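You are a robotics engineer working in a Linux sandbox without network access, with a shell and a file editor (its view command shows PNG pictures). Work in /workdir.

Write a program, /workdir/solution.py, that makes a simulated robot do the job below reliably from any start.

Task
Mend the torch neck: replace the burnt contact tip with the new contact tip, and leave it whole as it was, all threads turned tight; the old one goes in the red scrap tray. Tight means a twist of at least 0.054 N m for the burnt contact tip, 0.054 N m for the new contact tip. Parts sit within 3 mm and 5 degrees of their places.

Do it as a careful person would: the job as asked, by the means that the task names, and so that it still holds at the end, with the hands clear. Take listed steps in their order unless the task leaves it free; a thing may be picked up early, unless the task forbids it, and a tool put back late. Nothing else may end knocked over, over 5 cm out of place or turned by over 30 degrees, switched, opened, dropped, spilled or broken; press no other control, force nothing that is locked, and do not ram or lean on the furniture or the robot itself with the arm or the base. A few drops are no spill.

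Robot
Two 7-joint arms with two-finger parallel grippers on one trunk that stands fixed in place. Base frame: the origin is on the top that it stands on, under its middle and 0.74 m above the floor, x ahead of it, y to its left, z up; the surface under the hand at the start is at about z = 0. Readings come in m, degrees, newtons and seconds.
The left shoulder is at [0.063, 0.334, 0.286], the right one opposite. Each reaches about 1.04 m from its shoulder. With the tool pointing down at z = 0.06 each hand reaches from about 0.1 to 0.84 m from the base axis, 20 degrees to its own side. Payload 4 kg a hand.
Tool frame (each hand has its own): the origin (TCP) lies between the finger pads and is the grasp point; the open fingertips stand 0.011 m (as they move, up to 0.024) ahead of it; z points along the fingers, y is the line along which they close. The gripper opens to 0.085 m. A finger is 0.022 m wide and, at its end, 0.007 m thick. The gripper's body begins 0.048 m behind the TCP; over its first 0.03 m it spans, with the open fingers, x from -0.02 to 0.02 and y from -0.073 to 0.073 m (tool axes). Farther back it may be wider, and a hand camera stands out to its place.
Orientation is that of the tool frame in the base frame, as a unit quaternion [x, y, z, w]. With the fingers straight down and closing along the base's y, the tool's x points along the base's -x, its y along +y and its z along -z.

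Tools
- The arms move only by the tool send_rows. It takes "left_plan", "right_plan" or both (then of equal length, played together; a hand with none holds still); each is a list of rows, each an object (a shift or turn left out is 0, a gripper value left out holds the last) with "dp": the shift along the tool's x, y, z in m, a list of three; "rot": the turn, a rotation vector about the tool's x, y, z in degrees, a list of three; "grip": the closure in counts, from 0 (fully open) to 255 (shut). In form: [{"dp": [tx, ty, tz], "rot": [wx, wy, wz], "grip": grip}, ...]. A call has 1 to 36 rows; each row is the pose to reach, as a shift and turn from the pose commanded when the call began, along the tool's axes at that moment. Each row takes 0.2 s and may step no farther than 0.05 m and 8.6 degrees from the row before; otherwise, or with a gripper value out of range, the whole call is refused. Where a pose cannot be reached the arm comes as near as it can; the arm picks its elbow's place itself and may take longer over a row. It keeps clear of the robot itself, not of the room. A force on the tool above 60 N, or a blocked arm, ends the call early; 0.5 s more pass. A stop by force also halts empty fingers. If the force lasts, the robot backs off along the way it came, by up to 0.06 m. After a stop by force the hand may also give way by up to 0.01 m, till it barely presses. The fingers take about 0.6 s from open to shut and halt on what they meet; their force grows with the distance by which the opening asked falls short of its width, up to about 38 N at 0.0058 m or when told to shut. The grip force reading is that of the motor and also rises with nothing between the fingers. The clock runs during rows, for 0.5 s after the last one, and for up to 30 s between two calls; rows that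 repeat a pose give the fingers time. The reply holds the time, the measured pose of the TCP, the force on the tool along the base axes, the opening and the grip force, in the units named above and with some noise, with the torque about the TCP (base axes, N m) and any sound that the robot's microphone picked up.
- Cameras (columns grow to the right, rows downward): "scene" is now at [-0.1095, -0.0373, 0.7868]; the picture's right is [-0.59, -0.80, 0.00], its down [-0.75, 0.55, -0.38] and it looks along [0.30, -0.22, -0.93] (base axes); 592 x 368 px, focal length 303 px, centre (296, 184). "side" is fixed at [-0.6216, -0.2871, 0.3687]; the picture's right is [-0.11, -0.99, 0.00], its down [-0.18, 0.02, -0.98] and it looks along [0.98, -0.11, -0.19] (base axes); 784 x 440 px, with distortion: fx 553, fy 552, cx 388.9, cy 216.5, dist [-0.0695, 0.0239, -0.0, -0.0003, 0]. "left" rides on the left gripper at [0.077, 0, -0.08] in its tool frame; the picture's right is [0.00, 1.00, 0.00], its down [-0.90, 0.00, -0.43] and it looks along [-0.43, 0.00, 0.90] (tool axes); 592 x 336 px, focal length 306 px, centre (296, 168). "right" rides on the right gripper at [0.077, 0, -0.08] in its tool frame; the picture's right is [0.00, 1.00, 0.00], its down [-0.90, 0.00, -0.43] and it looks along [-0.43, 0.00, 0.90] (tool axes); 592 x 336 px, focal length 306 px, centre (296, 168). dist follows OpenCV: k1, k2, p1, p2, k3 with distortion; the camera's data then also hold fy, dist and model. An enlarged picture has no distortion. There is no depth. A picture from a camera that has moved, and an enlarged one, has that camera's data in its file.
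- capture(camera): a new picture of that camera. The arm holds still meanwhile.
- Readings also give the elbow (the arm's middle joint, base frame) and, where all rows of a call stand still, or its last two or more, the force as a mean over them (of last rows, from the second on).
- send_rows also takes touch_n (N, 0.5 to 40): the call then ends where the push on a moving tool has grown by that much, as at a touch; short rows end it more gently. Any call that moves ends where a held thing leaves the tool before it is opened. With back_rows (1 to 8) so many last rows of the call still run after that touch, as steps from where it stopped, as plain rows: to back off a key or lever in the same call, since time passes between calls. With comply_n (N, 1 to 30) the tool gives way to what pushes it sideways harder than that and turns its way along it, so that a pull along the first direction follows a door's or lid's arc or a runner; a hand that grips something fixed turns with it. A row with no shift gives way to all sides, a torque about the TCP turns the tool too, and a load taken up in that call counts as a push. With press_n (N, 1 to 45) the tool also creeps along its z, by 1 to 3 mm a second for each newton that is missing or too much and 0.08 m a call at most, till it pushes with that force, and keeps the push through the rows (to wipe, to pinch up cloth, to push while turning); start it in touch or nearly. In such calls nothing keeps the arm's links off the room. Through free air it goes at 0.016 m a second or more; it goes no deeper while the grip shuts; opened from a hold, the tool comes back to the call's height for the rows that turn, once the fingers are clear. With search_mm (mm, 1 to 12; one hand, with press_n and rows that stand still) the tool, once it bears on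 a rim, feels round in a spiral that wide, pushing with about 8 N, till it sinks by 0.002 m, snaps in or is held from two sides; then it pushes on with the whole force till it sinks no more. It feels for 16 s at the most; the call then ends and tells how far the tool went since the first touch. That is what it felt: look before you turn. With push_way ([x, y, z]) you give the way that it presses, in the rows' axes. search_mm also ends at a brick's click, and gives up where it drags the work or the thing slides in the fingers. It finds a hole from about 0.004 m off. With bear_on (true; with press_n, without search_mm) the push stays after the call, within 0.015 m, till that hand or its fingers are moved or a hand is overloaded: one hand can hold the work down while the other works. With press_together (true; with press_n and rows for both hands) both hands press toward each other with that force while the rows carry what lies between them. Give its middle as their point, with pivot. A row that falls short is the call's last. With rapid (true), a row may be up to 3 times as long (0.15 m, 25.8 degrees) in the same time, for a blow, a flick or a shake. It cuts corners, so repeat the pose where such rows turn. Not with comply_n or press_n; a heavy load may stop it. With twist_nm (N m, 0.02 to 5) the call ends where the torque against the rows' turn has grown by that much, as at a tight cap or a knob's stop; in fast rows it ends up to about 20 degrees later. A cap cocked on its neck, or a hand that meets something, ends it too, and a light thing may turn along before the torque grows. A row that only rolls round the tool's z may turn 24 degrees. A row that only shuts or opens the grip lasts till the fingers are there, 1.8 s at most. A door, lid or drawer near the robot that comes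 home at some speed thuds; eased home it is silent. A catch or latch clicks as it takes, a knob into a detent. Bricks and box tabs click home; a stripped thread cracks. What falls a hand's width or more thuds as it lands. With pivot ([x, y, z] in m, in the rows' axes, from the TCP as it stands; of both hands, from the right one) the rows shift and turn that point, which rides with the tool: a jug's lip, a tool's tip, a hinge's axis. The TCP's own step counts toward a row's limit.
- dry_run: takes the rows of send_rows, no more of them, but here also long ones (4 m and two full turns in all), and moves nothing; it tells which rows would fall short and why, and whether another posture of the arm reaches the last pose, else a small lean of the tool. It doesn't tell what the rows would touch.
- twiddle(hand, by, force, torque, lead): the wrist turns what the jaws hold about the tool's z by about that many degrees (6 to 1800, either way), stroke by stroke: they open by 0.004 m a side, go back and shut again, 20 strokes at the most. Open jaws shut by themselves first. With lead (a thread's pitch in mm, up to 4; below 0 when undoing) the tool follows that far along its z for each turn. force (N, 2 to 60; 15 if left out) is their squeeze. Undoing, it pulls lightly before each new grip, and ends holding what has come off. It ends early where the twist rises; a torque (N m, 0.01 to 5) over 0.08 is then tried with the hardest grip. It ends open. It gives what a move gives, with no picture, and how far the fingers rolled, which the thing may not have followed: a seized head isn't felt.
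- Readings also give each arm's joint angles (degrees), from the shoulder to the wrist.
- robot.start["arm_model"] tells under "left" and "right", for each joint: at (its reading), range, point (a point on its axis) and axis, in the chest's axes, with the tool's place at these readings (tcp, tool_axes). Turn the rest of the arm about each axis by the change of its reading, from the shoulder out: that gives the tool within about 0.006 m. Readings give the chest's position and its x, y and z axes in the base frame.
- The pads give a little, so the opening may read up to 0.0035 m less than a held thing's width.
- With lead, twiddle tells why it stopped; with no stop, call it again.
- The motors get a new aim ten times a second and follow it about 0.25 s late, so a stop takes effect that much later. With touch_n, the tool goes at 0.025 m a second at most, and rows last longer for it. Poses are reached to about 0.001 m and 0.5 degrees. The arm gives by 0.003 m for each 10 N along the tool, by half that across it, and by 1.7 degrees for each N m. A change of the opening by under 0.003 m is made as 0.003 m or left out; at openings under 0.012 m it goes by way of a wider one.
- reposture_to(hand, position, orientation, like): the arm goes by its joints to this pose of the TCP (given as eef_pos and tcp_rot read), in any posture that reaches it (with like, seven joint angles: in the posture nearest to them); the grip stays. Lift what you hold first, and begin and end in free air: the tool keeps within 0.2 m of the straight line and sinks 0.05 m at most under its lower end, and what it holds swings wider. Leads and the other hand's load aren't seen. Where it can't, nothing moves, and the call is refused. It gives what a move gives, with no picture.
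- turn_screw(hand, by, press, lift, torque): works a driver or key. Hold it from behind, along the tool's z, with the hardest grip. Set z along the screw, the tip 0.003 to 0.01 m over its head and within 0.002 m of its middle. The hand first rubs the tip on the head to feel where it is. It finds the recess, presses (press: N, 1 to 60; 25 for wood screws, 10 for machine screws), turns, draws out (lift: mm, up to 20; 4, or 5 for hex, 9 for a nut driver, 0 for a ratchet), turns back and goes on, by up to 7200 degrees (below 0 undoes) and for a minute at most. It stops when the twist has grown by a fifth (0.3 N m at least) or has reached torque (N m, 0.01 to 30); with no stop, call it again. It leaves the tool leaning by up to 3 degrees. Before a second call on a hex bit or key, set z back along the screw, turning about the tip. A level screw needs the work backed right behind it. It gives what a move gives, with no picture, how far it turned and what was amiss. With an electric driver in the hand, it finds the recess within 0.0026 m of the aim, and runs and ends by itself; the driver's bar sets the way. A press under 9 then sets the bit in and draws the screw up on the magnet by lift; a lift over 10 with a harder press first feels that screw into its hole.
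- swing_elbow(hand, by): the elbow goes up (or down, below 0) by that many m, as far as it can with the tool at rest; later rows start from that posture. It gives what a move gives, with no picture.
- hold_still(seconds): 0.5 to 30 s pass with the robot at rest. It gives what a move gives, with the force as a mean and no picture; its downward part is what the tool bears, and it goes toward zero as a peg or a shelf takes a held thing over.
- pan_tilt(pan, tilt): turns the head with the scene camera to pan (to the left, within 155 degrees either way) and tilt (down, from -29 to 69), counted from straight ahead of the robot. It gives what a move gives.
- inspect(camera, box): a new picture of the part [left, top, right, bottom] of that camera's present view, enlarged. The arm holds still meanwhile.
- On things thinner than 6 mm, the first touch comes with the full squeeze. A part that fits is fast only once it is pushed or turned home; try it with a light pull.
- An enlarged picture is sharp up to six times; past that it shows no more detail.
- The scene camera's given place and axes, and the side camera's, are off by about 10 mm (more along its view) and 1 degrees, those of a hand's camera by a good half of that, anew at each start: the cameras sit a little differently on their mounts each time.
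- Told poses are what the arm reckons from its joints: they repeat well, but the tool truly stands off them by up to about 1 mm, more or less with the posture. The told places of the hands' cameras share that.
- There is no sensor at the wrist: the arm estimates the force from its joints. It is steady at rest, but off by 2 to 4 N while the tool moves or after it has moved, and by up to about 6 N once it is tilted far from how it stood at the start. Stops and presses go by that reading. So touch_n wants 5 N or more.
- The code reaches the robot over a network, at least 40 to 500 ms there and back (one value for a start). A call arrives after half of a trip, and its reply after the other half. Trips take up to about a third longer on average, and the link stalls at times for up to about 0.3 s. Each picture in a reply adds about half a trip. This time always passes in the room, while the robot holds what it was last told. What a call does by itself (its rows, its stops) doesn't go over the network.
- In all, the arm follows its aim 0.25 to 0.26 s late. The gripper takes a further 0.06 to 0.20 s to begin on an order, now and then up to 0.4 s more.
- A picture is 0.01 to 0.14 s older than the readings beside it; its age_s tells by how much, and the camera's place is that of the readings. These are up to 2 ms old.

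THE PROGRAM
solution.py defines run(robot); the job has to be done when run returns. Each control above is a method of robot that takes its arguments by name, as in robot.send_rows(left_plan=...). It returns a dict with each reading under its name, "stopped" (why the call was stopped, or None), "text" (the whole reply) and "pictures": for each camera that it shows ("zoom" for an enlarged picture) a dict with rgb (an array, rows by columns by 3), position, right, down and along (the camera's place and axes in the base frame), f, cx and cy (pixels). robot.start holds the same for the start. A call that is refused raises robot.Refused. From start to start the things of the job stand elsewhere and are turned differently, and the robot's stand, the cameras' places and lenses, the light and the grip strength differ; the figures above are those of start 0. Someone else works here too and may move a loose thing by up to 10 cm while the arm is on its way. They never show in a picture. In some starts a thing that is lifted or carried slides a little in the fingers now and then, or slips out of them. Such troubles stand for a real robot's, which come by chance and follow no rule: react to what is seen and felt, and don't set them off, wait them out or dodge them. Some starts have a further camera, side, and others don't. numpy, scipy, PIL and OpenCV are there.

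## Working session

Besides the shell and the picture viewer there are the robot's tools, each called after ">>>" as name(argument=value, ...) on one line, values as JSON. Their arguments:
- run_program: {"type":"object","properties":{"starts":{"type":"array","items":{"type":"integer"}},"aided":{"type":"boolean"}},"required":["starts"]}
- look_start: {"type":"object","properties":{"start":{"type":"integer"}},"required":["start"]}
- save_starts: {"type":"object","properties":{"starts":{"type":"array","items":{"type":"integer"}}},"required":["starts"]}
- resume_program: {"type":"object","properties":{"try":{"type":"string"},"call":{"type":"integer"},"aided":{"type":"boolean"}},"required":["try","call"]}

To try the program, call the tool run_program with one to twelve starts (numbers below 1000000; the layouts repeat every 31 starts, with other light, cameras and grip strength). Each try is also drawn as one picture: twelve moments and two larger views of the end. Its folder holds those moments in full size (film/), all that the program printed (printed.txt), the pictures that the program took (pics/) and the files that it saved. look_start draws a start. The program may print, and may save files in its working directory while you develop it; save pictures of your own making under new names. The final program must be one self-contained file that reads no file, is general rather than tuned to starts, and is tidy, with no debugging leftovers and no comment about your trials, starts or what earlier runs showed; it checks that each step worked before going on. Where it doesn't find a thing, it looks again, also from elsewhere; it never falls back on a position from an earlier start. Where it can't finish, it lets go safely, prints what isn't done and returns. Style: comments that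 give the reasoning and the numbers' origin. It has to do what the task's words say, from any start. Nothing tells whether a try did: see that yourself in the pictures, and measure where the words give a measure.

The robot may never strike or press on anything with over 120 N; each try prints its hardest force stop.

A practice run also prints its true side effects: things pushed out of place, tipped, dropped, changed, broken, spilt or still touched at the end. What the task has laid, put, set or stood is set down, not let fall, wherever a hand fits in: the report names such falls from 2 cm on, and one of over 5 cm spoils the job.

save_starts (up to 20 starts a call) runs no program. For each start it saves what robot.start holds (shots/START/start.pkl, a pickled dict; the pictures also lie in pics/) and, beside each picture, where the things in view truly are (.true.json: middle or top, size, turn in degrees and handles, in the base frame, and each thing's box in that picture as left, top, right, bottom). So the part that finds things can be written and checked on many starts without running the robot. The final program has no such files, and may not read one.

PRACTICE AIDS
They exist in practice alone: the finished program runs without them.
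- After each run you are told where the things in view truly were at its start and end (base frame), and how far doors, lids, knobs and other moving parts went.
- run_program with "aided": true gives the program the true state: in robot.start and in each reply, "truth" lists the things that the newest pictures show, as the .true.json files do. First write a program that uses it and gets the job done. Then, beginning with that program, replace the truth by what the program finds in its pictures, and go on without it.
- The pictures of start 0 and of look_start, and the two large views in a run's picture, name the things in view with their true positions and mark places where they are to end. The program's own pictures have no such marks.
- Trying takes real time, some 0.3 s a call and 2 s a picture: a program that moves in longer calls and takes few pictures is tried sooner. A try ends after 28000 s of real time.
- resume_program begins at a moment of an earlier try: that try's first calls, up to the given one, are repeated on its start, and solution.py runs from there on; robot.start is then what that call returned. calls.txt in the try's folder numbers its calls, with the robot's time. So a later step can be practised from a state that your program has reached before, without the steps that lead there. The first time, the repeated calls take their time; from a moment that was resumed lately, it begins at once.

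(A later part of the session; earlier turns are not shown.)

```bash
cd /workdir && cat src/d_find.py src/e_arm.py
```

```text
# ---------------------------------------------------------------- finding things

def rectangle(half_x, half_y, height, step):
    """Points round a level rectangle."""
    points = Solid([0, 0, height], [half_x, half_y, 0]).skin(step)
    return points[(np.abs(points[:, :2]) > np.array([half_x, half_y]) - 1e-9).any(1)]


# Each template takes the margin by which its points keep off the thing's edges.

def clamp_template(margin):
    """The leaflet's drawings of the clamp fail on the wood round it."""
    return [(rectangle(PLATE[0] - margin - 0.002, PLATE[1] - margin - 0.002, PLATE[2], 0.012), 'black'),
            (rectangle(0.026 - margin, 0.02 - margin, 0.04, 0.012), 'teal'),
            (rectangle(PLATE[0] + 2 * margin, PLATE[1] + 2 * margin, 0.005, 0.012), 'wood')]


def tray_template(margin):
    return [(rectangle(TRAY_HALF[0] - margin, TRAY_HALF[1] - margin, TRAY_HEIGHT, 0.01), 'red'),
            (rectangle(TRAY_HALF[0] - margin, TRAY_HALF[1] - margin, 0.002, 0.01), 'red'),
            (rectangle(TRAY_HALF[0] + margin, TRAY_HALF[1] + margin, TRAY_HEIGHT, 0.01), 'not red')]


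def holder_template(margin):
    """The block is as tan as the bench; its hole and its two steel tabs give it away."""
    ends = np.array([[x, y, 1] for x in (1, -1) for y in (1, -1)])
    inset = min(margin, 0.005)
    return [(ring(0.005 - min(margin, 0.004), 0.016, n=6), 'black'),
            (np.vstack([ends * [x, 0.0115 - inset, 0.004] for x in (0.034, 0.047 - inset)]), 'not wood'),
            (np.vstack([ring(r, 0.016, n=8) for r in (0.006 + margin, 0.018)]), 'wood'),
            (np.vstack([ends * [0.04, 0.0115 + margin, 0.002], ends * [0.047 + margin, 0.005, 0.002]]), 'wood')]


def leaflet_template(margin):
    """Paper along the rim, wood outside the low edges, and teal drawings, which the floor hasn't."""
    def on_board(xs, ups):
        return np.array([[x, up, 0] for x in xs for up in ups]) @ BOARD_AXES.T
    across, sides = np.linspace(-0.19, 0.19, 12), np.array([1, -1])
    return [(np.vstack([on_board(across, [margin]), on_board(across[::2], [0.1, 0.2, BOARD_LENGTH - 0.02])]), 'not wood'),
            (on_board(sides * (BOARD_HALF - margin), np.linspace(0.02, 0.28, 8)), 'not wood'),
            (on_board(across, [-1.5 * margin]), 'wood'),
            (on_board(sides * (BOARD_HALF + margin), np.linspace(0.0, 0.1, 6)), 'wood'),
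            (on_board([-0.14, 0, 0.14], [0.06, 0.18]), 'near teal')]


def distinct(points, apart):
    """The points in their order, but for those near an earlier one."""
    points, kept = np.reshape(points, (-1, 3)), []
    while len(points):
        kept.append(points[0])
        points = points[np.linalg.norm(points[:, :2] - points[0, :2], axis=1) > apart]
    return kept


def by_distance(points, middle):
    return sorted(points, key=lambda point: np.linalg.norm(point - middle))


def best_match(views, template, seeds, reach, step, yaws, least):
    """The best pose near any of the seeds, or None if nothing there scores enough."""
    found = [search(views, template, pose_grid(seed, reach, step, yaws), step, yaws[1] - yaws[0])
             for seed in distinct(seeds, reach) if np.hypot(seed[0], seed[1]) < WORKING_RANGE]
    pose, score = best_fit(found + [(None, -1)])
    return pose if score > least else None


def find_clamp(views):
    seeds = [seed for view in views for seed in view.blobs('teal', 0.04, 3e-4, 8e-3)]
    return best_match(views, clamp_template, seeds, 0.024, 0.008, np.arange(0, 180, 15), 0.25)


def find_tray(views):
    seeds = [seed for view in views for seed in view.blobs('red', 0.015, 1.5e-3, 2.5e-2)]
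    return best_match(views, tray_template, seeds, 0.05, 0.01, np.arange(0, 180, 15), 0.3)


def find_holder(views):
    seeds = [seed for view in views for seed in view.blobs('black', 0.016, 2e-5, 1.3e-4)]
    seeds = np.array(distinct(seeds, 0.004)).reshape(-1, 3)
    seeds = seeds[match(views, holder_template(0.004)[::2], seeds * [1, 1, 0], 0.001) > 0.2] if len(seeds) else []
    return best_match(views, holder_template, seeds, 0.004, 0.004, np.arange(0, 180, 10), 0.3)


def find_leaflet(views, clamp):
    """It stands within reading range of the work, and faces it."""
    poses = pose_grid(clamp, 0.5, 0.025, np.arange(0, 360, 10))
    to_work = clamp[:2] - poses[:, :2]
    ahead = to_work[:, 0] * np.sin(np.radians(poses[:, 2])) - to_work[:, 1] * np.cos(np.radians(poses[:, 2]))
    pose, score = search(views, leaflet_template, poses[ahead > 0.04], 0.025, 10, rounds=4)
    return pose if score > 0.25 else None


def clamp_outlines(pose, look, nozzle_on):
    """The plate, its screw heads and the nozzle's dark mouth. The first, wide pass uses the black plate alone."""
    fine = look == 'dim'
    groups = [(look, [box(-PLATE[0], PLATE[0], -PLATE[1], PLATE[1], 0, PLATE[2])]),
              ('bright' if fine else None, [ring(0.0052, 0.0127, x, y, 16) for x, y in SCREWS]),
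              (None, [box(-0.029, 0.029, -0.023, 0.023, 0.01, 0.05),
                      np.vstack([ring(0.016, 0.05), ring(0.016, 0.12), ring(0.011, 0.136)])])]
    if fine and nozzle_on:
        groups.append((look, [NOZZLE_MOUTH + (NOZZLE_SEAT + NOZZLE.length / 2) * UP]))
    return [(look, [place(piece, pose) for piece in pieces]) for look, pieces in groups]


def fit_camera_and_clamp(views, clamp):
    """The hand camera's mounting error and the clamp's pose, from views with the hand turned different ways.

    The error turns with the hand and the clamp doesn't, which tells them apart."""
    numbers = np.append(np.zeros(6), clamp)
    spread = [0.004, 0.004, 0.008, 0.007, 0.007, 0.007, 0.01, 0.01, 3]
    for look, reaches in (('black', (0.02, 0.016, 0.012, 0.008, 0.004)), ('dim', (0.006, 0.004, 0.002, 0.001, 0.001))):
        numbers, support = fit_outlines(
            lambda x: ([view.remounted(x[:6]) for view in views], clamp_outlines(x[6:], look, True)),
            numbers, spread, reaches)
    return numbers[:6], numbers[6:], support


def fit_part(views, part, pose, shift, lean, reaches=(0.004, 0.002, 0.001, 0.0006)):
    """A part's pose near the given one, and its support. `shift` (m) and `lean` (degrees) are how far off it may be."""
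    axes, (look, pieces, haze) = any_frame(pose[1]), part.silhouette(pose)
    spread = np.array([*(np.ones(3) * shift), np.radians(lean), np.radians(lean)])
    if haze:
        # A hazy edge tells neither height nor slope. It is also easily matched, so its support counts cubed.
        axes, spread[2:4] = frame(pose[1], UP), 1e-5

    def posed(numbers):
        return numbers[:3], unit(axes @ [numbers[3], numbers[4], 1])

    def scene(numbers):
        middle, axis = posed(numbers)
        return views, [(look, [middle + piece @ frame(axis, axes[:, 0]).T for piece in pieces])]
    numbers, support = fit_outlines(scene, [*pose[0], 0, 0], spread, np.maximum(reaches, haze))
    return posed(numbers), support ** (3 if haze else 1)


def best_fit(fits):
    return max(fits, key=lambda fit: fit[1])


def recognise(view, part, point, floor):
    """The pose of the part that shows round this point: on its side with any heading, or on its end."""
    def in_line(height):
        return view.on_level(view.project(point), floor + height)
    guesses = [part.lying(in_line(part.lying_height), heading, floor) for heading in range(0, 360, 20)]
    guesses += [part.standing(in_line(share * part.length), floor) for share in (0.5, 0.95)]
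    pose, _ = best_fit(fit_part([view], part, guess, (0.006, 0.006, 0.002), 10, (0.006, 0.004, 0.002)) for guess in guesses)
    guesses = [pose] if upright(pose) else [pose, part.lying(pose[0], bearing(-pose[1]), floor)]
    return best_fit(fit_part([view], part, guess, (0.003, 0.003, 0.002), 5) for guess in guesses)


# ---------------------------------------------------------------- reach, clearance and routes

class Chain:
    """One arm's joints. All methods work on many postures at once; angles are in radians."""

    def __init__(self, start, side):
        model = start['arm_model'][side]
        origin, axes = np.array(start['chest position']), np.array(start['chest axes']).T
        self.zero, self.limits = np.radians(model['at']), np.radians(model['range'])
        self.ways = np.array([unit(axes @ way) for way in model['axis']])
        self.points = origin + np.array(model['point']) @ axes.T
        self.tcp = origin + axes @ model['tcp']
        self.tool = Rotation.from_matrix(axes @ np.array(model['tool_axes']).T).as_matrix()
        self.shoulder = np.append(self.points[0, :2], self.points[1, 2])
        self.upper_arm, self.forearm = np.linalg.norm(np.diff(self.points[1::2], axis=0), axis=1)
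        foot = self.shoulder * [1, 1, 0]
        self.column = [Solid.rod(foot, self.shoulder, 0.048),
                       Solid.rod(self.shoulder - 0.08 * UP, self.shoulder + 0.06 * UP, 0.066)]

    def forward(self, joints):
        """TCP, tool axes, and a point and the direction of each joint's axis."""
        angles = np.atleast_2d(joints) - self.zero
        axes, shift = np.broadcast_to(np.eye(3), (len(angles), 3, 3)), 0
        points, ways = np.empty((2, len(angles), 7, 3))
        for i in range(7):
            points[:, i], ways[:, i] = axes @ self.points[i] + shift, axes @ self.ways[i]
            axes = axes @ Rotation.from_rotvec(angles[:, i, None] * self.ways[i]).as_matrix()
            shift = points[:, i] - axes @ self.points[i]
        return axes @ self.tcp + shift, axes @ self.tool, points, ways

    def posture(self, tcp, tool, swivel=0.0):
        """Joint angles for these tool poses, and how far (rad) they keep from their stops; below 0 if out of reach.

        The third joint swivels the elbow out of the upright plane and is given. Newton's method aims
        the tool with five others, and the last one then rolls it."""
        out, free = tcp - WRIST_SETBACK * tool[..., 2] - self.shoulder, [0, 1, 3, 4, 5]
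        joints = np.tile(np.radians([0, 35, 0, 90, 0, 55, 0]), (len(tcp), 1))
        joints[:, 0], joints[:, 2] = self.ways[0, 2] * np.arctan2(out[:, 1], out[:, 0]), swivel
        for _ in range(14):
            now_tcp, now_tool, points, ways = self.forward(joints)
            aim = now_tool[..., 2]
            miss = np.hstack([tcp - now_tcp, WRIST_SETBACK * (tool[..., 2] - aim)])
            rates = np.concatenate([np.cross(ways, now_tcp[:, None] - points),
                                    np.cross(ways, WRIST_SETBACK * aim[:, None])], axis=2)[:, free]
            change = np.linalg.solve(rates @ rates.transpose(0, 2, 1) + 1e-5 * np.eye(5), rates @ miss[..., None])[..., 0]
            joints[:, free] += change * np.minimum(1, 0.4 / (np.abs(change).max(1, keepdims=True) + 1e-9))
        joints[:, 6] = np.arctan2((np.cross(now_tool[..., 0], tool[..., 0]) * ways[:, 6]).sum(1),
                                  (now_tool[..., 0] * tool[..., 0]).sum(1))
        joints = wrapped(joints)
        slack = np.minimum(joints - self.limits[:, 0], self.limits[:, 1] - joints).min(1)
        return joints, np.where(np.linalg.norm(miss, axis=1) < 0.001, slack, -1.0)

    def easy_posture(self, solids, tcp, tool):
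        """A posture for a few poses close together, clear of stops and solids and with the elbow as high as that
        allows. It is given for the first of them; None if there is none."""
        for swivel in np.radians([0, -15, 15, -30, 30, -45, 45]):
            joints, slack = self.posture(tcp, tool, swivel)
            points = self.forward(joints)[2]
            if slack.min() > JOINT_MARGIN and self.links_clearance(solids, points[:, 3], points[:, 5]).min() > 0.005:
                return joints[0]
        return None

    def raised_elbow(self, tcp, tool):
        """Elbow and wrist with the elbow at its highest, and the slack (m) that the arm then has.

        The elbow's limit keeps the wrist 0.243 m from the shoulder, the wrist bends 117 degrees, and the
        arm can't get round the pole, which it meets 115 degrees from straight ahead."""
        wrist = tcp - WRIST_SETBACK * tool[..., 2]
        span = np.linalg.norm(wrist - self.shoulder, axis=-1, keepdims=True)
        out = (wrist - self.shoulder) / span
        rise = UP - out[..., 2:] * out
        along = (span ** 2 + self.upper_arm ** 2 - self.forearm ** 2) / (2 * span)
        aside = np.sqrt(np.maximum(self.upper_arm ** 2 - along ** 2, 0))
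        elbow = self.shoulder + along * out + aside * rise / (np.linalg.norm(rise, axis=-1, keepdims=True) + 1e-9)
        bend = np.arccos(np.clip(((wrist - elbow) * tool[..., 2]).sum(-1) / self.forearm, -1, 1))
        swing = np.abs(np.arctan2(out[..., 1], out[..., 0]))
        slack = np.min([span[..., 0] - 0.265, self.upper_arm + self.forearm - 0.02 - span[..., 0],
                        0.2 * (np.radians(110) - bend), 0.4 * (np.radians(115) - swing)], axis=0)
        return elbow, wrist, slack

    def links_clearance(self, solids, elbow, wrist):
        """Upper arm and forearm are taken as rows of balls of 60 mm radius."""
        shares = np.linspace(0, 1, 6)[:, None, None]
        balls = np.concatenate([elbow + 0.5 * shares * (self.shoulder - elbow), elbow + shares * (wrist - elbow)])
        return np.min([solid.distance(balls).min(0) for solid in solids], axis=0) - 0.06

    def solids(self, joints, opening):
        tcp, tool, points, _ = self.forward(joints)
        return [*self.column, Solid.rod(self.shoulder, points[0, 3], 0.056),
                Solid(points[0, 3], [0.062] * 3, rounding=0.062), Solid.rod(points[0, 3], points[0, 5], 0.054),
                *[solid.moved(tcp[0], tool[0]) for solid in HAND_BODY + finger_solids(opening)]]


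@functools.cache
def hand_skins(opening):
    """Points on the hand's surface, piece by piece: dense on the fingers, which go into the tight places."""
    return ([solid.skin(0.004 if i % 5 < 2 else 0.01) for i, solid in enumerate(finger_solids(opening))]
            + [solid.grown(0.002).skin(0.016) for solid in HAND_BODY])


def clearance(solids, skins, tcp, tool, enough, overhead=1.0):
    """The least distance from the skins to the solids at each tool pose, counted up to `enough`."""
    middles = np.array([skin.mean(0) for skin in skins])
    radii = np.array([np.linalg.norm(skin - middle, axis=1).max() for skin, middle in zip(skins, middles)])
    turned = tool.transpose(0, 2, 1)
    middles = tcp[:, None] + middles @ turned
    least = np.full(len(tcp), enough)
    for solid in solids:
        rough = solid.distance(middles)
        least = np.minimum(least, np.where(rough.min(1) < 0, rough.min(1) - 0.005, enough))
        for k in np.flatnonzero((rough - radii < least[:, None]).any(0)):
            near = np.flatnonzero((rough[:, k] - radii[k] < least) & (least > -0.005))
            if len(near):
                gaps = solid.distance(tcp[near, None] + skins[k] @ turned[near], overhead)
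                least[near] = np.minimum(least[near], gaps.min(1))
    return least


def travel(start, goal):
    """Roughly how far the hand's outermost parts go between two postures."""
    return np.linalg.norm((goal - start) * JOINT_LEVERS, axis=-1)


def trace(corners, step):
    """Postures along straight legs between the corners, about a step (m) apart. The corners are among them."""
    return np.vstack([corners[:1]] + [np.linspace(a, b, int(travel(a, b) / step) + 2)[1:]
                                      for a, b in zip(corners, corners[1:])])


def detours(chain, start, goal, count, spread, rng):
    """Courses from one posture to another over two random corners, one near each end and mostly above it."""
    ends = np.array([start, goal])
    shares = rng.uniform(0, 0.5, (count, 2, 3)) * (rng.random((count, 2, 3)) < 0.6)
    blends = (ends + (ends[::-1] - ends) * shares[..., [0, 0, 0, 0, 1, 1, 2]]).reshape(-1, 7)
    tcp, tool, _, _ = chain.forward(blends)
    size, lift = (np.repeat(rng.random((count, 1)), 2, 0) * most for most in (spread, 0.25))
    top = chain.forward(ends)[0][:, 2:].max() + size * lift
    tcp[:, :2] += size * rng.normal(0, 0.08, (len(tcp), 2))
    tcp[:, 2:] += (top - tcp[:, 2:]) * np.minimum(1, 2.5 * rng.random(size.shape))
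    leans = np.cross(tool[..., 2], -UP) * np.minimum(size, 1) * rng.random(size.shape) + size * rng.normal(0, 0.15, tcp.shape)
    corners, slack = chain.posture(tcp, Rotation.from_rotvec(leans).as_matrix() @ tool, blends[:, 2])
    corners[:, 6] = blends[:, 6]
    return [np.array([start, *pair, goal]) for pair, least in zip(corners.reshape(-1, 2, 7), slack.reshape(-1, 2).min(1))
            if least > JOINT_MARGIN]


def plan_route(chain, solids, skins, start, goal, keep_low, rng):
    """The corners of a short way between two postures that touches nothing, or None."""
    for count, spread in ((0, 0), (50, 0.5), (120, 1.0), (250, 1.5)):
        found = []
        for course in detours(chain, start, goal, count, spread, rng) if count else [np.array([start, goal])]:
            tcp, tool, points, _ = chain.forward(trace(course, 0.014))
            cost = travel(course[:-1], course[1:]).sum() + 2 * keep_low * tcp[:, 2].max()
            if any(cost > best for best, _ in found):
                continue
            gaps = np.minimum(clearance(solids + chain.column, skins, tcp, tool, 0.025),
                              chain.links_clearance(solids, points[:, 3], points[:, 5]) + 0.005)
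            # The wanted gap grows from what the two ends have to 25 mm.
            steps = np.arange(len(gaps))
            wanted = np.minimum(0.025, np.minimum(gaps[0] + 0.002 * steps, gaps[-1] + 0.002 * steps[::-1]))
            lack = (wanted - gaps).max()
            if np.all(gaps > np.minimum(wanted - 0.001, 0.5 * wanted)) and (count or lack < 0.003):
                found.append((cost + 25 * lack, course))
        if found:
            return min(found, key=lambda entry: entry[0])[1][1:]
    return None
```

```bash
cd /workdir && cat src/f_hold.py src/g_bench.py
```

```text
# ---------------------------------------------------------------- ways to hold a part

@dataclasses.dataclass(eq=False)
class Hold:
    """The tool's pose in a part's frame, with the opening before and after the jaws shut."""
    tcp: np.ndarray
    tool: np.ndarray
    opening: float
    width: float

    @property
    def slant(self):
        """Degrees between the fingers and the part's axis; 0 is straight from its upper end."""
        return angle_between(-self.tool[:, 2], UP)

    def at(self, middles, frames):
        """The tool's poses for a part at these places and with these axes."""
        return middles + frames @ self.tcp, frames @ self.tool


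def shank_hold(part, slant, dip):
    """Pads on the shank, as low as the collar allows. Their lowest corner reaches `dip` past the axis."""
    cos, sin = np.cos(np.radians(slant)), np.sin(np.radians(slant))
    tool = frame([-sin, 0, -cos], np.array([cos, 0, -sin]))
    pad = Solid.spanning(-PAD_HALF_WIDTH, PAD_HALF_WIDTH, 0, 0, -PAD_LENGTH, 0).skin(0.0005) @ tool.T
    fingertip = np.array([-dip - pad[:, 0].min(), 0, 0])
    # In the plane of the pads a collar is 7.5 mm wide to each side; they keep 2.5 mm above it.
    fingertip[2] = part.shank[0] + 0.0025 - pad[np.abs(pad[:, 0] + fingertip[0]) < 0.0075, 2].min()
    return Hold(fingertip - fingertip_lead(part.width) * tool[:, 2], tool, round(part.width + 0.014, 3), part.width)


def top_hold(part):
    return shank_hold(part, 0, PAD_HALF_WIDTH)


def slanted_holds(part, slants=(50, 54, 46, 58, 42, 62)):
    """Holds that take a lying part off the bench. These slants stand it upright with about half the turn at each end."""
    return [shank_hold(part, slant, part.width / 2 - 0.0011) for slant in slants]


def spun_frames(pose, step=15):
    """A turned part may be held from any side: all round if it is upright, else from near above."""
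    if upright(pose):
        return np.array([frame(pose[1], level(spin)) for spin in range(0, 360, step)])
    return np.array([turn(pose[1], spin) @ frame(pose[1], UP) for spin in (0, 5, -5, 10, -10)])


def room(chain, solids, tcp, tool, openings, enough=0.012):
    """The least gap that hand and arm keep at each pose. Heights are known well and the hand comes down
    by feel, so a gap over something's top counts sixfold."""
    elbow, wrist, slack = chain.raised_elbow(tcp, tool)
    least = np.minimum(np.minimum(0.5 * slack, chain.links_clearance(solids, elbow, wrist) - 0.005), enough)
    for opening in openings:
        alive = np.flatnonzero(least > -0.005)
        gaps = clearance(solids + chain.column, hand_skins(opening), tcp[alive], tool[alive], enough, 6.0)
        least[alive] = np.minimum(least[alive], gaps)
    return least


def free_grips(chain, solids, part, pose):
    """Grips that lift a lying part out of a tight place, best first, as (worth, tcp, tool, hold).

    Random grips are bred toward the most room. The pads may take any cylindrical stretch or the two
    end faces, a little off centre or askew, since shutting jaws draw the part into line."""
    rng, axes, found = np.random.default_rng(0), frame(pose[1], UP), []
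    skin = np.vstack([solid.skin(0.003) for solid in part.solids])
    kinds = [(2 * radius, (low, high), 0) for low, high, radius in part.cylinders if 2 * radius > 0.009]
    kinds += [(part.length, (0, 0), 90)] if part.length < 0.06 else []
    for (width, (low, high), across), flip, spare in itertools.product(kinds, (0, 180), (0.004, 0.007)):
        opening = round(width + 2 * spare, 3)
        square = frame([-1, 0, 0], -UP) @ turn(UP, across + flip)
        bearing_line = np.outer(np.linspace(low, high, 12) if not across else [-width / 2, width / 2], UP)
        # Genes: slant, lean and skew (degrees), and the fingertips' place in the part's frame.
        middle = [-part.lying_slope * (not across), 0, 0, -0.003, 0, (low + high) / 2]
        spread = np.array([8 if across else 22, 16, 8, 0.002, 0.004 if across else 0.001, 0.002 if across else 0.008])
        genes = middle + spread * rng.normal(size=(600, 6))
        for generation in range(5):
            tool = Rotation.from_euler('ZXY', genes[:, [1, 2, 0]], degrees=True).as_matrix() @ square

            def from_fingertips(points):
                return np.moveaxis((points - genes[:, None, 3:]) @ tool, -1, 0)
            x, y, z = from_fingertips(bearing_line)
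            borne = ((np.abs(x) < PAD_HALF_WIDTH - 0.0015) & (z < -0.0015)).mean(1)
            x, y, z = from_fingertips(skin)
            swept = (np.abs(x) < PAD_HALF_WIDTH + 0.0015) & (z < 0.0015)
            valid = borne > 0.9 if across else borne * (high - low) >= min(0.005, 0.9 * (high - low))
            if not across:
                valid &= ~(swept & (np.hypot(skin[:, 0], skin[:, 1]) > width / 2 + 0.001)).any(1)
            keep = np.flatnonzero(valid & (np.abs(genes[:, 2]) < 22))
            if not len(keep):
                break
            tcp = pose[0] + (genes[keep, 3:] - fingertip_lead(width) * tool[keep, :, 2]) @ axes.T
            gaps = np.minimum(room(chain, solids, tcp, axes @ tool[keep], (opening, width), 0.007),
                              opening / 2 - (np.abs(y) * swept).max(1)[keep])
            firmness = np.minimum(borne[keep] * (high - low), 0.012) if not across else 0.006
            worth = gaps + 0.15 * firmness - 3e-5 * np.abs(genes[keep, :3]) @ [0.3, 0.5, 1]
            order = np.argsort(-worth)[:10]
            best, best_tool = genes[keep[order[0]]], tool[keep[order[0]]]
            offspring = np.repeat(genes[keep[order]], 15, 0)
            genes = np.vstack([genes[keep[order]], offspring + 0.4 * 0.75 ** generation * spread * rng.normal(size=offspring.shape)])
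        else:
            if gaps[order[0]] > 0.0005:
                held_tool = Rotation.from_euler('ZY', [best[1], best[0] * (not across)], degrees=True).as_matrix() @ square
                fingertips = best[3:] - held_tool[:, 1] * (best[3:] @ held_tool[:, 1])
                hold = Hold(fingertips - fingertip_lead(width) * held_tool[:, 2], held_tool, opening, width)
                found.append((worth[order[0]], tcp[order[0]], axes @ best_tool, hold))
    return sorted(found, key=lambda grip: -grip[0])


# ---------------------------------------------------------------- what is known of the workplace

class Bench:
    def __init__(self):
        self.clamp = self.leaflet = self.holder = self.tray = None    # each (x, y, yaw)
        self.robot = POLE + HEAD
        self.wall = []
        self.parts = {}             # the pose of each part whose place is known
        self.last_seen = {}         # and where the others last were
        self.overviews = []
        self.surface = self.spots = np.zeros((0, 3))

    def forget(self, part):
        """Takes a part's place as no longer known, and returns where it last was."""
        if part in self.parts:
            self.last_seen[part] = self.parts.pop(part)
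        return self.last_seen.get(part)

    def solids(self, *without):
        solids = self.robot + self.wall
        for shape, pose in ((CLAMP, self.clamp), (NECK, self.clamp), (LEAFLET, self.leaflet),
                            (HOLDER, self.holder), (TRAY, self.tray)):
            if pose is not None and shape not in without:
                solids = solids + [solid.placed(pose) for solid in shape]
        for part, pose in self.parts.items():
            if part not in without:
                solids = solids + part.solids_at(pose)
        return solids

    def gap_at(self, points, *without):
        return np.min([solid.distance(points) for solid in self.solids(*without)], axis=0)

    def standing_screens(self):
        """The tall things, behind which a part may be hidden."""
        screens = [solid.placed(self.clamp) for solid in CLAMP[1:4]]
        return screens + ([LEAFLET[0].placed(self.leaflet)] if self.leaflet is not None else [])

    def floor_at(self, point):
        """The height of what a part at this point would lie on."""
        bases = ((CLAMP[0], self.clamp), (HOLDER[0], self.holder), (TRAY[0], self.tray))
        return max([solid.centre[2] + solid.half[2] for solid, pose in bases
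                    if pose is not None and solid.placed(pose).distance(point * [1, 1, 0]) < 0], default=0.0)

    def over_neck(self, pose):
        return np.linalg.norm(pose[0][:2] - self.clamp[:2]) < 0.02

    def in_tray(self, point):
        return TRAY[0].placed(self.tray).distance(point * [1, 1, 0]) < -0.002

    def map_spots(self, columns):
        """Places on the bench where something may be set down: seen to be wood, and 6 cm from the bench's
        edge, from other people's things and from whatever no picture shows."""
        grid = pose_grid(self.clamp, 0.5, 0.01, [0.0])
        known = np.min([self.gap_at(grid)] + [solid.distance(grid) for solid in columns], axis=0) < 0.02
        wood = np.max([view.votes('wood', grid, 1)[0] for view in self.overviews], axis=0) > 0.3
        side = int(np.sqrt(len(grid)))
        inland = distance_transform_edt(np.pad((known | wood).reshape(side, side), 1))[1:-1, 1:-1] * 0.01
        self.surface, self.spots = grid[inland.ravel() > 0.02], grid[wood & (inland.ravel() > 0.06)]

    def bears(self, point):
        return np.linalg.norm(self.surface[:, :2] - point[:2], axis=1).min() < 0.035

    def open_spots(self, gap, *without):
        return self.spots[self.gap_at(self.spots + 0.003 * UP, *without) > gap]

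    def wall_off(self, arm_solids):
        """Behind the leaflet there may be a wall. Stay short of the leaflet's back, or of where the robot
        already was."""
        if self.leaflet is None:
            return
        back = level(self.clamp[2] + 90)
        back *= np.sign(back[:2] @ (self.leaflet[:2] - self.clamp[:2]))
        things = arm_solids + [solid.placed(self.leaflet) for solid in LEAFLET]
        farthest = max((solid.skin(0.05) @ back).max() for solid in things)
        self.wall = [Solid(back * (farthest + 0.5), [0.5, 2, 2], turn(UP, bearing(back)))]


def best_turns(chain, solids, hold, pose, enough=0.02):
    """The tool's poses for a hold on a part at this pose, with the room that each has; roomiest first."""
    tcp, tool = hold.at(pose[0], spun_frames(pose, 10))
    gaps = room(chain, solids, tcp, tool, (hold.opening, hold.width), enough)
    if upright(pose):
        gaps = 0.7 * gaps + 0.3 * np.minimum(gaps, np.minimum(np.roll(gaps, 1), np.roll(gaps, -1)))
    return [(gaps[i], tcp[i], tool[i]) for i in np.argsort(-gaps.round(4), kind='stable')]


def staging_poses(chain, bench, part, holds, near, shunned=()):
    """Poses on the open bench from which one of these holds can take the part, best first and unlike each other.

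    The part may roll a little when it is let go, so the neighbouring headings must do as well."""
    spots, headings, solids = bench.open_spots(0.025, part), np.arange(0, 360, 15), bench.solids(part)
    lying = [part.lying((0, 0), heading) for heading in headings]
    middles = (spots[:, None] + lying[0][0] + np.zeros((len(headings), 1))).reshape(-1, 3)
    frames = np.tile([frame(axis, UP) for _, axis in lying], (len(spots), 1, 1))
    holds = [min(holds, key=lambda hold: hold.slant), max(holds, key=lambda hold: hold.slant)]
    each = [room(chain, solids, *hold.at(middles, frames), [hold.opening], 0.03) for hold in holds]
    gaps = np.max(each, axis=0).reshape(len(spots), len(headings))
    gaps = 0.5 * gaps + 0.5 * np.minimum(gaps, np.minimum(np.roll(gaps, 1, 1), np.roll(gaps, -1, 1)))
    way = np.linalg.norm(spots - near * [1, 1, 0], axis=1) + np.linalg.norm(spots[:, :2] - bench.clamp[:2], axis=1)
    worth = np.where(gaps > 0.006, gaps - 0.02 * way[:, None], -np.inf).ravel()

    def strike(pose):
        worth[(np.linalg.norm(middles - pose[0], axis=1) < 0.035) & (frames[..., 2] @ pose[1] > 0.9)] = -np.inf
    for pose in shunned:
        strike(pose)
    while np.isfinite(worth.max(initial=-np.inf)):
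        i = np.argmax(worth)
        pose, hold = (middles[i], frames[i, :, 2]), holds[int(each[1][i] > each[0][i])]
        strike(pose)
        rolled = np.array([turn(UP, by) @ frames[i] for by in (0, -10, 10)])
        if chain.easy_posture(solids, *hold.at(pose[0], rolled)) is not None:
            yield pose
```

```bash
cd /workdir && cat src/h_hand.py src/i_scout.py
```

```text
# ---------------------------------------------------------------- the working hand

class Setback(Exception):
    """Something went otherwise than planned; the step can be tried again."""


class NoWay(Setback):
    """The arm found no clear way to where it was to go."""


class Hand:
    def __init__(self, robot, side, bench):
        self.robot, self.side, self.bench = robot, side, bench
        self.chain = Chain(robot.start, side)
        self.rng = np.random.default_rng(0)
        self.part = self.hold = None    # what it holds, and how
        self.camera_error, self.tint = np.zeros(6), None
        self.lens = View(robot.start['pictures'][side], None)
        self.note(robot.start)

    def note(self, reply):
        self.reply, self.stopped = reply, reply['stopped']
        self.tcp = np.array(reply[self.side + '_eef_pos'])
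        self.tool = Rotation.from_quat(reply[self.side + '_tcp_rot']).as_matrix()
        self.joints = np.radians(reply[self.side + '_joint angles'])
        self.width = reply[self.side + '_gripper_width']

    # ---- jaws

    def rest(self):
        """Lets the arm come to rest. The jaws shut further if their load has slipped out."""
        stopped = self.stopped
        self.note(self.robot.hold_still(seconds=0.5))
        self.stopped = stopped
        if self.part and self.width < self.part.width / 2:
            part, self.part = self.part, None
            self.bench.last_seen[part] = self.part_pose()
            raise Setback(f'the {part.name} slipped out of the fingers')

    def moved(self, reply):
        self.note(reply)
        if self.part and (self.stopped or self.width < self.part.width / 2):
            self.rest()

    def send(self, rows, **options):
        self.moved(self.robot.send_rows(**{self.side + '_plan': rows}, **options))

    def part_pose(self):
        axes = self.tool @ self.hold.tool.T
        return self.tcp - axes @ self.hold.tcp, axes[:, 2]

    def set_opening(self, opening):
        if abs(opening - self.width) > 0.001:
            self.send([{'grip': int(np.clip(round(255 * (1 - opening / FULL_OPENING)), 0, 255))}])

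    def grasp(self, part, hold):
        self.send([{'grip': 255}])
        if self.width < part.width / 2:
            self.set_opening(hold.opening)
            return False
        self.part, self.hold = part, hold
        self.bench.forget(part)
        return True

    def release(self):
        self.bench.parts[self.part], self.part = self.part_pose(), None
        self.set_opening(max(self.hold.opening, self.width + 0.01))

    def skins(self):
        skins = hand_skins(round(self.width, 3))
        if self.part:
            skins = skins + [(solid.skin(0.005) - self.hold.tcp) @ self.hold.tool for solid in self.part.solids]
        return skins

    # ---- short moves

    def rows(self, tcps, tools):
        """Rows count from the pose last commanded. Reckoning them from the measured one makes up for the sag."""
        turns = Rotation.from_matrix(self.tool.T @ tools).as_rotvec(degrees=True)
        return [{'dp': list(shift), 'rot': list(rot)} for shift, rot in zip((tcps - self.tcp) @ self.tool, turns)]

    def straight_rows(self, tcp, tool, step):
        """Rows of this length to a pose, turning at most 8 degrees each."""
        whole = Rotation.from_matrix(self.tool.T @ tool).as_rotvec()
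        count = max(min(np.linalg.norm(tcp - self.tcp) / step, 36), np.degrees(np.linalg.norm(whole)) / 8, 1)
        shares = np.linspace(0, 1, int(np.ceil(count)) + 1)[1:, None]
        return self.rows(self.tcp + shares * (tcp - self.tcp), self.tool @ Rotation.from_rotvec(shares * whole).as_matrix())

    def allows(self, rows):
        """Whether the robot, which keeps its own distance from its body, would follow these rows."""
        return 'every row is in reach' in self.robot.dry_run(**{self.side + '_plan': rows})['text']

    def slide(self, tcp, tool=None, step=0.02, **options):
        """A short straight move. The joints stick within a millimetre, so fine aiming is done on the way."""
        self.send(self.straight_rows(tcp, self.tool if tool is None else tool, step), **options)

    def feel(self, tcp, force=6.0):
        """Goes straight there unless it touches something first, and returns how far short it stopped.

        The force reading drifts by some newtons in motion, so an early touch is tried again, harder."""
        way = unit(tcp - self.tcp)
        self.slide(tcp, step=0.002, touch_n=force)
        if self.stopped and (tcp - self.tcp) @ way > 0.007:
            self.slide(tcp, step=0.002, touch_n=force + 3)
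        return (tcp - self.tcp) @ way

    def way_out(self, tcp, tool, opening, length, *without):
        """The roomier way to or from a grip: along the fingers, or upward within the plane of the pads."""
        ways = [-length * tool[:, 2], length * unit(UP - tool[:, 1] * tool[2, 1])]
        gaps = [clearance(self.bench.solids(*without), hand_skins(opening), np.linspace(tcp, tcp + way, 8)[1:],
                          np.tile(tool, (7, 1, 1)), 0.008).min() for way in ways]
        return ways[int(gaps[1] > gaps[0] + 0.001)]

    def withdraw(self, length, *without):
        self.slide(self.tcp + self.way_out(self.tcp, self.tool, round(self.width, 3), length, *without))

    # ---- long moves

    def efforts(self, tcps, tools):
        """How far the arm has to go to each of these poses."""
        return travel(self.joints, self.chain.posture(np.array(tcps), np.array(tools))[0])

    def ranked(self, turns, least=0.003, plenty=0.012, like=None):
        """Of these (gap, tcp, tool), the poses with enough room: any with the axes `like` first, then the handiest."""
        turns = [option for option in turns if option[0] > least]
        if not turns:
            return []
        gaps, tcps, tools = zip(*turns)
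        costs = self.efforts(tcps, tools) - 80 * np.minimum(gaps, plenty)
        if like is not None:
            costs -= 100 * (np.abs(np.array(tools) - like).max((1, 2)) < 0.08)
        return [turns[i][1:] for i in np.argsort(costs)]

    def swing(self, joints, tcp, tool):
        """One leg of a route. Close to its own body the robot refuses to go by its joints, but follows rows."""
        try:
            self.moved(self.robot.reposture_to(hand=self.side, position=list(tcp), like=list(np.degrees(joints)),
                                               orientation=list(Rotation.from_matrix(tool).as_quat())))
        except self.robot.Refused:
            tcps, tools, _, _ = self.chain.forward(trace(np.array([self.joints, joints]), 0.013))
            shares = np.linspace(0, 1, len(tcps))[:, None]
            rows = self.rows(tcps + (1 - shares) * (self.tcp - tcps[0]) + shares * (tcp - tcps[-1]), tools)[1:]
            if len(rows) > 36 or not self.allows(rows):
                return False
            self.send(rows)
        if self.stopped:
            raise Setback(f'the arm was stopped on its way ({self.stopped})')
        return True

    def go(self, tcp, tool, then=None):
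        """Goes there by a clear route. True if it got there, and can slide on to the point `then`."""
        solids, then = [BENCH] + self.bench.solids(), tcp if then is None else then
        goal = self.chain.easy_posture(solids, np.array([tcp, then]), np.array([tool, tool]))
        for wider in (0, 0.015, 0.03) if goal is not None else ():
            body = [solid.grown(wider) for solid in self.bench.robot + self.chain.column] if wider else []
            corners = plan_route(self.chain, solids + body, self.skins(), self.joints, goal, self.part is not None, self.rng)
            if corners is None:
                break
            if all(self.swing(*corner) for corner in zip(corners[:-1], *self.chain.forward(corners)[:2])):
                if self.swing(goal, tcp, tool):
                    return then is tcp or self.allows(self.straight_rows(then, tool, 0.02))
        return False

    def go_to_one(self, options, purpose):
        """Tries the options (hover point, tool axes, final point, anything) in turn, and returns the one taken."""
        for option in itertools.islice(options, 12):
            if self.go(*option[:3]):
                return option
        raise NoWay(f'found no way to {purpose}')

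    def begin_turn(self, hover, point, opening, spans, *without):
        """Hovers upright where the hand has room, at the point, to turn by one of these spans (degrees, to the
        left above 0). Returns its axes and that span."""
        tools = np.array([pointing_down(yaw) for yaw in range(0, 360, 10)])
        points = np.tile(point, (len(tools), 1))
        gaps = room(self.chain, self.bench.solids(*without), points, tools, [opening], 0.03)
        gaps[self.chain.posture(points, tools)[1] < JOINT_MARGIN] = -1
        for span in spans:
            least = np.min([np.roll(gaps, -np.sign(span) * k) for k in range(abs(span) // 10 + 1)], axis=0)
            for _, tool in self.ranked(zip(least, points, tools), 0.002, 0.015)[:6:2]:
                stroke = np.array([turn(UP, share * span) @ tool for share in np.linspace(0, 1, 9)])
                if self.go(hover, tool) and self.allows(self.rows(points[:9], stroke)):
                    return tool, span
        raise NoWay('found no room to turn the hand over the neck')

    # ---- its camera

    def view(self, picture, calibrated):
        """The told TCP and the nominal mount place the camera more steadily than the picture's own data."""
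        if self.tint is None:
            self.tint = bench_tint(picture)
        view = View(picture, self.tint)
        tool = view.axes @ CAMERA_AXES.T
        view.position = self.tcp + tool @ CAMERA_PLACE
        view.screens = [solid.moved(self.tcp, tool).grown(0.0005 if calibrated else 0.006)
                        for solid in finger_solids(self.width)]
        view.screens += [solid.grown(0.002) for solid in self.bench.robot + self.chain.column]
        return view.remounted(self.camera_error) if calibrated else view

    def overview(self, calibrated=True):
        self.rest()
        view = self.view(self.robot.capture(camera=self.side)['pictures'][self.side], calibrated)
        if self.part:
            view.screens += [solid.grown(0.004) for solid in self.part.solids_at(self.part_pose())]
        return view

    def close_up(self, point, radius, calibrated=True):
        """An enlarged picture of what lies within the radius of a point."""
        self.rest()
        self.lens.position, self.lens.axes = self.tcp + self.tool @ CAMERA_PLACE, self.tool @ CAMERA_AXES
        window = self.lens.remounted(self.camera_error).window(point, radius)
        return self.view(self.robot.inspect(camera=self.side, box=window)['pictures']['zoom'], calibrated)

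    def look_at(self, point, reach, avoiding=()):
        """Brings the camera to where it sees all round the point, steeply, and not as the given views did."""
        leans = [np.eye(3)] + [turn(level(way), lean) for lean in (18, 36) for way in range(0, 360, 45)]
        tools = np.array([lean @ pointing_down(yaw) for lean in leans for yaw in range(0, 360, 30)] * 2)
        distances = np.repeat([reach, reach + 0.08], len(tools) // 2)
        sights = tools @ turn([0, 1, 0], -18)[:, 2]     # a little above the picture's middle, clear of the fingers
        eyes = point - distances[:, None] * sights
        tcps = eyes - tools @ CAMERA_PLACE
        solids = self.bench.solids()
        gaps = room(self.chain, solids, tcps, tools, [round(self.width, 3)], 0.02)
        around, efforts = point + ring(0.018, 0.004, n=8), self.efforts(tcps, tools)
        screens = [solid for solid in solids + self.chain.column if solid.distance(point) > 0.002]

        def cost(i):
            return (efforts[i] + 2 * distances[i] + 1.5 * sights[i, 2] - 10 * gaps[i]
                    + 1.5 * hidden(around, eyes[i], screens).mean()
                    + sum(angle_between(sights[i], point - view.position) < 22 for view in avoiding))
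        order = sorted(np.flatnonzero((gaps > 0.008) & (sights[:, 2] < -0.7)), key=cost)
        self.go_to_one(((tcps[i], tools[i], None) for i in order), 'look there')


# ---------------------------------------------------------------- looking round

class Scout:
    """Keeps what is known of the bench up to date, with the head's camera and the working hand's."""

    def __init__(self, robot):
        self.robot, self.bench, self.hand = robot, Bench(), None
        self.chains = {side: Chain(robot.start, side) for side in ('left', 'right')}
        self.scene_tint = None
        self.sightings = {}     # the close-ups of each part where it now is

    # ---- the workplace

    def arm_solids(self, side, reply):
        return self.chains[side].solids(np.radians(reply[side + '_joint angles']), reply[side + '_gripper_width'])

    def scene_view(self, picture, reply):
        if self.scene_tint is None:
            self.scene_tint = bench_tint(picture)
        view = View(picture, self.scene_tint)
        arms = self.arm_solids('left', reply) + self.arm_solids('right', reply)
        view.screens = [solid.grown(0.006) for solid in POLE + arms]
        return view

    def scene_views(self, pan, around=None):
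        """The head's picture with this pan, and an enlarged one round a point.

        The head's camera is off by up to 3 cm, and differently with each pan; the clamp shows by how much."""
        reply = self.robot.pan_tilt(pan=float(np.clip(pan, -150, 150)), tilt=68)
        views = [self.scene_view(self.robot.capture(camera='scene')['pictures']['scene'], reply)]
        if around is not None:
            zoom = self.robot.inspect(camera='scene', box=views[0].window(around, 0.24))
            views.append(self.scene_view(zoom['pictures']['zoom'], reply))
        clamp = self.bench.clamp
        if clamp is not None:
            seen, score = search(views, clamp_template, pose_grid(clamp, 0.056, 0.008, clamp[2:]), 0.008, 2)
            for view in views if score > 0.25 else ():
                view.position += (clamp - seen) * [1, 1, 0]
        return views

    def survey(self):
        bench, start = self.bench, self.robot.start
        clamp = find_clamp([self.scene_view(start['pictures']['scene'], start)])
        for pan in (0, -50, 50, -100, 100):
            if clamp is None:
                clamp = find_clamp(self.scene_views(pan))
        if clamp is None:
            raise Setback("didn't find the torch neck in its clamp")

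        # An arm can't point down within 0.25 m of its own shoulder, so the farther one works.
        side, idle = ('left', 'right') if clamp[1] < 0 else ('right', 'left')
        self.hand = Hand(self.robot, side, bench)
        bench.robot = POLE + HEAD + self.arm_solids(idle, self.park(idle))
        pan = pan_toward(clamp)
        ahead = self.scene_views(pan, clamp * [1, 1, 0])
        closer = find_clamp(ahead)
        bench.clamp = clamp if closer is None else closer
        views = self.scene_views(pan + 70) + self.scene_views(pan - 70) + ahead
        bench.leaflet, bench.tray = find_leaflet(views[:3], bench.clamp), find_tray(views)
        bench.wall_off(self.arm_solids(side, start))
        bench.parts[NOZZLE] = NOZZLE.standing(bench.clamp, NOZZLE_SEAT)
        bench.overviews = views

    def park(self, side):
        """Turns the idle arm out to its own side, upper arm upright, so that it is slim and out of the way."""
        joints = [-90, 8, 0, 97, 0, 75, self.robot.start[side + '_joint angles'][6]]
        tcp, tool, _, _ = self.chains[side].forward(np.radians(joints))
        try:
            return self.robot.reposture_to(hand=side, position=list(tcp[0]), like=joints,
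                                           orientation=list(Rotation.from_matrix(tool[0]).as_quat()))
        except self.robot.Refused:
            return self.robot.hold_still(seconds=0.5)

    def calibrate(self):
        """Measures the clamp and the hand camera's mount together, then the things round the clamp."""
        bench, hand = self.bench, self.hand
        torch, overviews, close_ups = bench.clamp * [1, 1, 0], [], []
        # A little toward its own shoulder, the open hand has more room beside the idle arm.
        foot = torch + 0.03 * level(bearing(hand.chain.shoulder - torch))
        tool, span = hand.begin_turn(foot + 0.29 * UP, foot + 0.29 * UP, FULL_OPENING, (130, -130, 90, -90, 60, -60))
        for share, height in ((0, 0.29), (0.5, 0.21), (1, 0.29)):
            if share:
                hand.go(foot + height * UP, turn(UP, share * span) @ tool)
            overviews.append(hand.overview(calibrated=False))
            close_ups.append(hand.close_up(torch + 0.06 * UP, 0.095, calibrated=False))
        near = pose_grid(bench.clamp, 0.024, 0.008, bench.clamp[2] + np.array([-5, 0, 5]))
        error, clamp, support = fit_camera_and_clamp(close_ups, search(close_ups, clamp_template, near, 0.008, 5)[0])
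        if support < 0.6:
            raise Setback("couldn't measure the clamp")
        hand.camera_error = error

        shift = (clamp - bench.clamp) * [1, 1, 0]
        for view in bench.overviews:
            view.position += shift
        overviews = [view.remounted(error) for view in overviews]
        bench.clamp, bench.overviews = clamp, bench.overviews + overviews
        bench.parts = {part: part.standing(clamp, part.seat) for part in (NOZZLE, OLD_TIP)}
        bench.holder, bench.tray = find_holder(overviews), find_tray(bench.overviews)
        if bench.leaflet is not None:
            near = pose_grid(bench.leaflet + shift, 0.02, 0.01, bench.leaflet[2] + np.arange(-6, 7, 3))
            bench.leaflet = search(bench.overviews, leaflet_template, near, 0.01, 3)[0]
        bench.map_spots(hand.chain.column)

    # ---- loose things

    def look_round(self, hints, centre, reach):
        """Yields places with the hand camera's picture of each: the hints first, then the bench round the centre."""
        def places():
            yield from hints
            unseen = self.bench.spots
            while len(unseen):
                spot = unseen[np.argmin(np.abs(np.linalg.norm(unseen - centre, axis=1) - 0.12))]
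                unseen = unseen[np.linalg.norm(unseen - spot, axis=1) > 0.7 * reach]
                yield spot

        for spot in itertools.islice(places(), 16):
            try:
                self.hand.look_at(spot, reach)
            except NoWay:
                continue
            yield spot, self.hand.overview()

    def locate_tray(self, last=None):
        centre = (self.bench.clamp if last is None else last) * [1, 1, 0]
        for _, overview in self.look_round([] if last is None else [centre], centre, 0.3):
            self.bench.tray = find_tray([overview])
            if self.bench.tray is not None:
                return
        raise Setback("didn't find the scrap tray")

    def candidates(self, part, views):
        """Points where these views show a patch that could be the part, and that no known thing accounts for."""
        bench, points = self.bench, []
        others = bench.standing_screens() + [solid.grown(0.004) for other, pose in bench.parts.items()
                                             if other is not part for solid in other.solids_at(pose)]
        for view, look in itertools.product(views, part.marks):
            points += [point for point in view.blobs(look, part.lying_height, 1.2e-4, 2.5 * part.width * part.length)
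                       if bench.bears(point) and not hidden(point, view.position, others)]
        return distinct(points, 0.025)

    def close_up(self, part, point):
        view = self.hand.close_up(point, 0.75 * part.length)
        view.screens += self.bench.standing_screens()
        return view

    def locate(self, part):
        """Finds a part: where it last was, then wherever a picture hints at it, then all round."""
        bench, tried = self.bench, []
        last = bench.forget(part)
        if last is not None and bench.over_neck(last) and self.rise_on_neck(part, last) is not None:
            return
        centre = (bench.clamp if last is None else last[0]) * [1, 1, 0]

        def hints():
            if last is None:
                yield from self.candidates(part, bench.overviews[::-1])[:3]
            yield centre
            yield from self.candidates(part, self.scene_views(pan_toward(centre), centre))[:3]

        for spot, overview in self.look_round(hints(), centre, 0.22):
            points = [point for point in self.candidates(part, [overview])
                      if sum(np.linalg.norm(point - other) < 0.02 for other in tried) < 2]
            for point in by_distance(points, spot)[:2]:
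                tried.append(point)
                if not overview.shows(point + ring(0.6 * part.length, 0.0)).all():
                    with contextlib.suppress(NoWay):
                        self.hand.look_at(point, 0.22, [overview])
                        overview = self.hand.overview()
                        point = by_distance(self.candidates(part, [overview]) or [point], point)[0]
                view = self.close_up(part, point)
                pose, support = recognise(view, part, point, bench.floor_at(point))
                if support > 0.42:
                    bench.parts[part], self.sightings[part] = pose, [view]
                    return
        raise Setback(f"didn't find the {part.name}")

    def look_again(self, part):
        """Measures a part anew from where the hand is, if that shows it. It must still be about where it was."""
        pose = self.bench.parts[part]
        view = self.close_up(part, pose[0])
        if view.shows(pose[0] + np.vstack(part.silhouette(pose)[1]) @ any_frame(pose[1]).T).mean() < 0.3:
            return
        lean = 0.1 if upright(pose) else 4
        alone, support = fit_part([view], part, pose, (0.003, 0.003, 0.001), lean)
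        if support < 0.38 or np.linalg.norm(alone[0] - pose[0]) > 0.006:
            self.bench.forget(part)
            raise Setback(f'the {part.name} is no longer where it was')
        if upright(pose) or np.linalg.norm(alone[0] - pose[0]) > 0.003 or angle_between(alone[1], pose[1]) > 6:
            self.sightings[part], self.bench.parts[part] = [view], alone
        else:
            self.sightings[part].append(view)
            self.bench.parts[part] = fit_part(self.sightings[part], part, alone, 0.002, lean, (0.002, 0.001, 0.0006))[0]

    def rise_on_neck(self, part, last):
        """How far above its seat a part stands on the neck, as seen from above; None if it isn't there."""
        bench, hand = self.bench, self.hand
        seat = part.standing(bench.clamp, part.seat)
        expected = np.clip(last[0][2] - seat[0][2], 0, 0.02)
        bench.parts[part] = part.standing(bench.clamp, part.seat + expected)
        hand.set_opening(top_hold(part).opening)
        turns = best_turns(hand.chain, bench.solids(), top_hold(part), (seat[0] + (part.length + expected) * UP, UP))
        hand.go_to_one(((tcp, tool, None) for tcp, tool in hand.ranked(turns)[::2]), 'look at the neck')
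        view = hand.close_up(seat[0] + part.length / 3 * UP, 0.035)
        pose, support = best_fit(fit_part([view], part, (seat[0] + rise * UP, UP), (0.0004, 0.0004, 0.004), 0.1)
                                 for rise in (0, 0.006, 0.012, 0.018))
        if support < 0.55:
            bench.forget(part)
            return None
        bench.parts[part] = pose
        return pose[0][2] - seat[0][2]

    def tray_holds(self, part):
        """Whether a patch of the part's size shows against the tray's red floor."""
        self.hand.look_at(self.bench.tray * [1, 1, 0], 0.22)
        patches = self.hand.overview().blobs('not red', 0.01, 6e-5, 2.5 * part.width * part.length)
        return any(self.bench.in_tray(patch) for patch in patches)

    def is_bare(self, spot):
        """Whether the hand's camera sees nothing but wood round this spot."""
        points = spot + np.vstack([ring(radius, 0.004, n=16) for radius in (0.007, 0.014, 0.021)])
        votes, _ = self.hand.overview().votes('wood', points, 1)
        return np.mean(votes < -0.3) < 0.12

    def measure_hold(self):
        """Where the held tip really sits in the fingers. If it isn't where it was, it may have slid or swung."""
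        hand = self.hand
        middle, axis = hand.part_pose()
        view = hand.close_up(middle, 0.032)
        pose, support = fit_part([view], hand.part, (middle, axis), 0.002, 4)
        if support < 0.75:
            guesses = [(middle + slid * way, turn(hand.tool[:, 1], swung) @ axis)
                       for way in (-axis, hand.tool[:, 2]) for slid in (0, 0.005, 0.01) for swung in (0, -15, 15)]
            pose, support = best_fit(fit_part([view], hand.part, guess, 0.004, 10) for guess in guesses)
        if support > 0.45:
            axes = frame(pose[1], (hand.tool @ hand.hold.tool.T)[:, 0])
            hand.hold = dataclasses.replace(hand.hold, tcp=(hand.tcp - pose[0]) @ axes, tool=axes.T @ hand.tool)

    def neck_offset(self, sight):
        """How far to the side the neck's top seems from here. The held tip is seen with the same errors, so
        they cancel. Along the line of sight one picture tells too little."""
        expected, aside = NECK_RING.standing(self.bench.clamp, NECK_RING.seat), np.cross(UP, sight)
        view = self.hand.close_up(expected[0], 0.012)
        view.screens += self.hand.part.solids_at(self.hand.part_pose())
        pose, support = fit_part([view], NECK_RING, expected, 0.002, 0.1, (0.003, 0.0015, 0.0008, 0.0005))
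        return aside * ((pose[0] - expected[0]) @ aside) * (support > 0.5)
```

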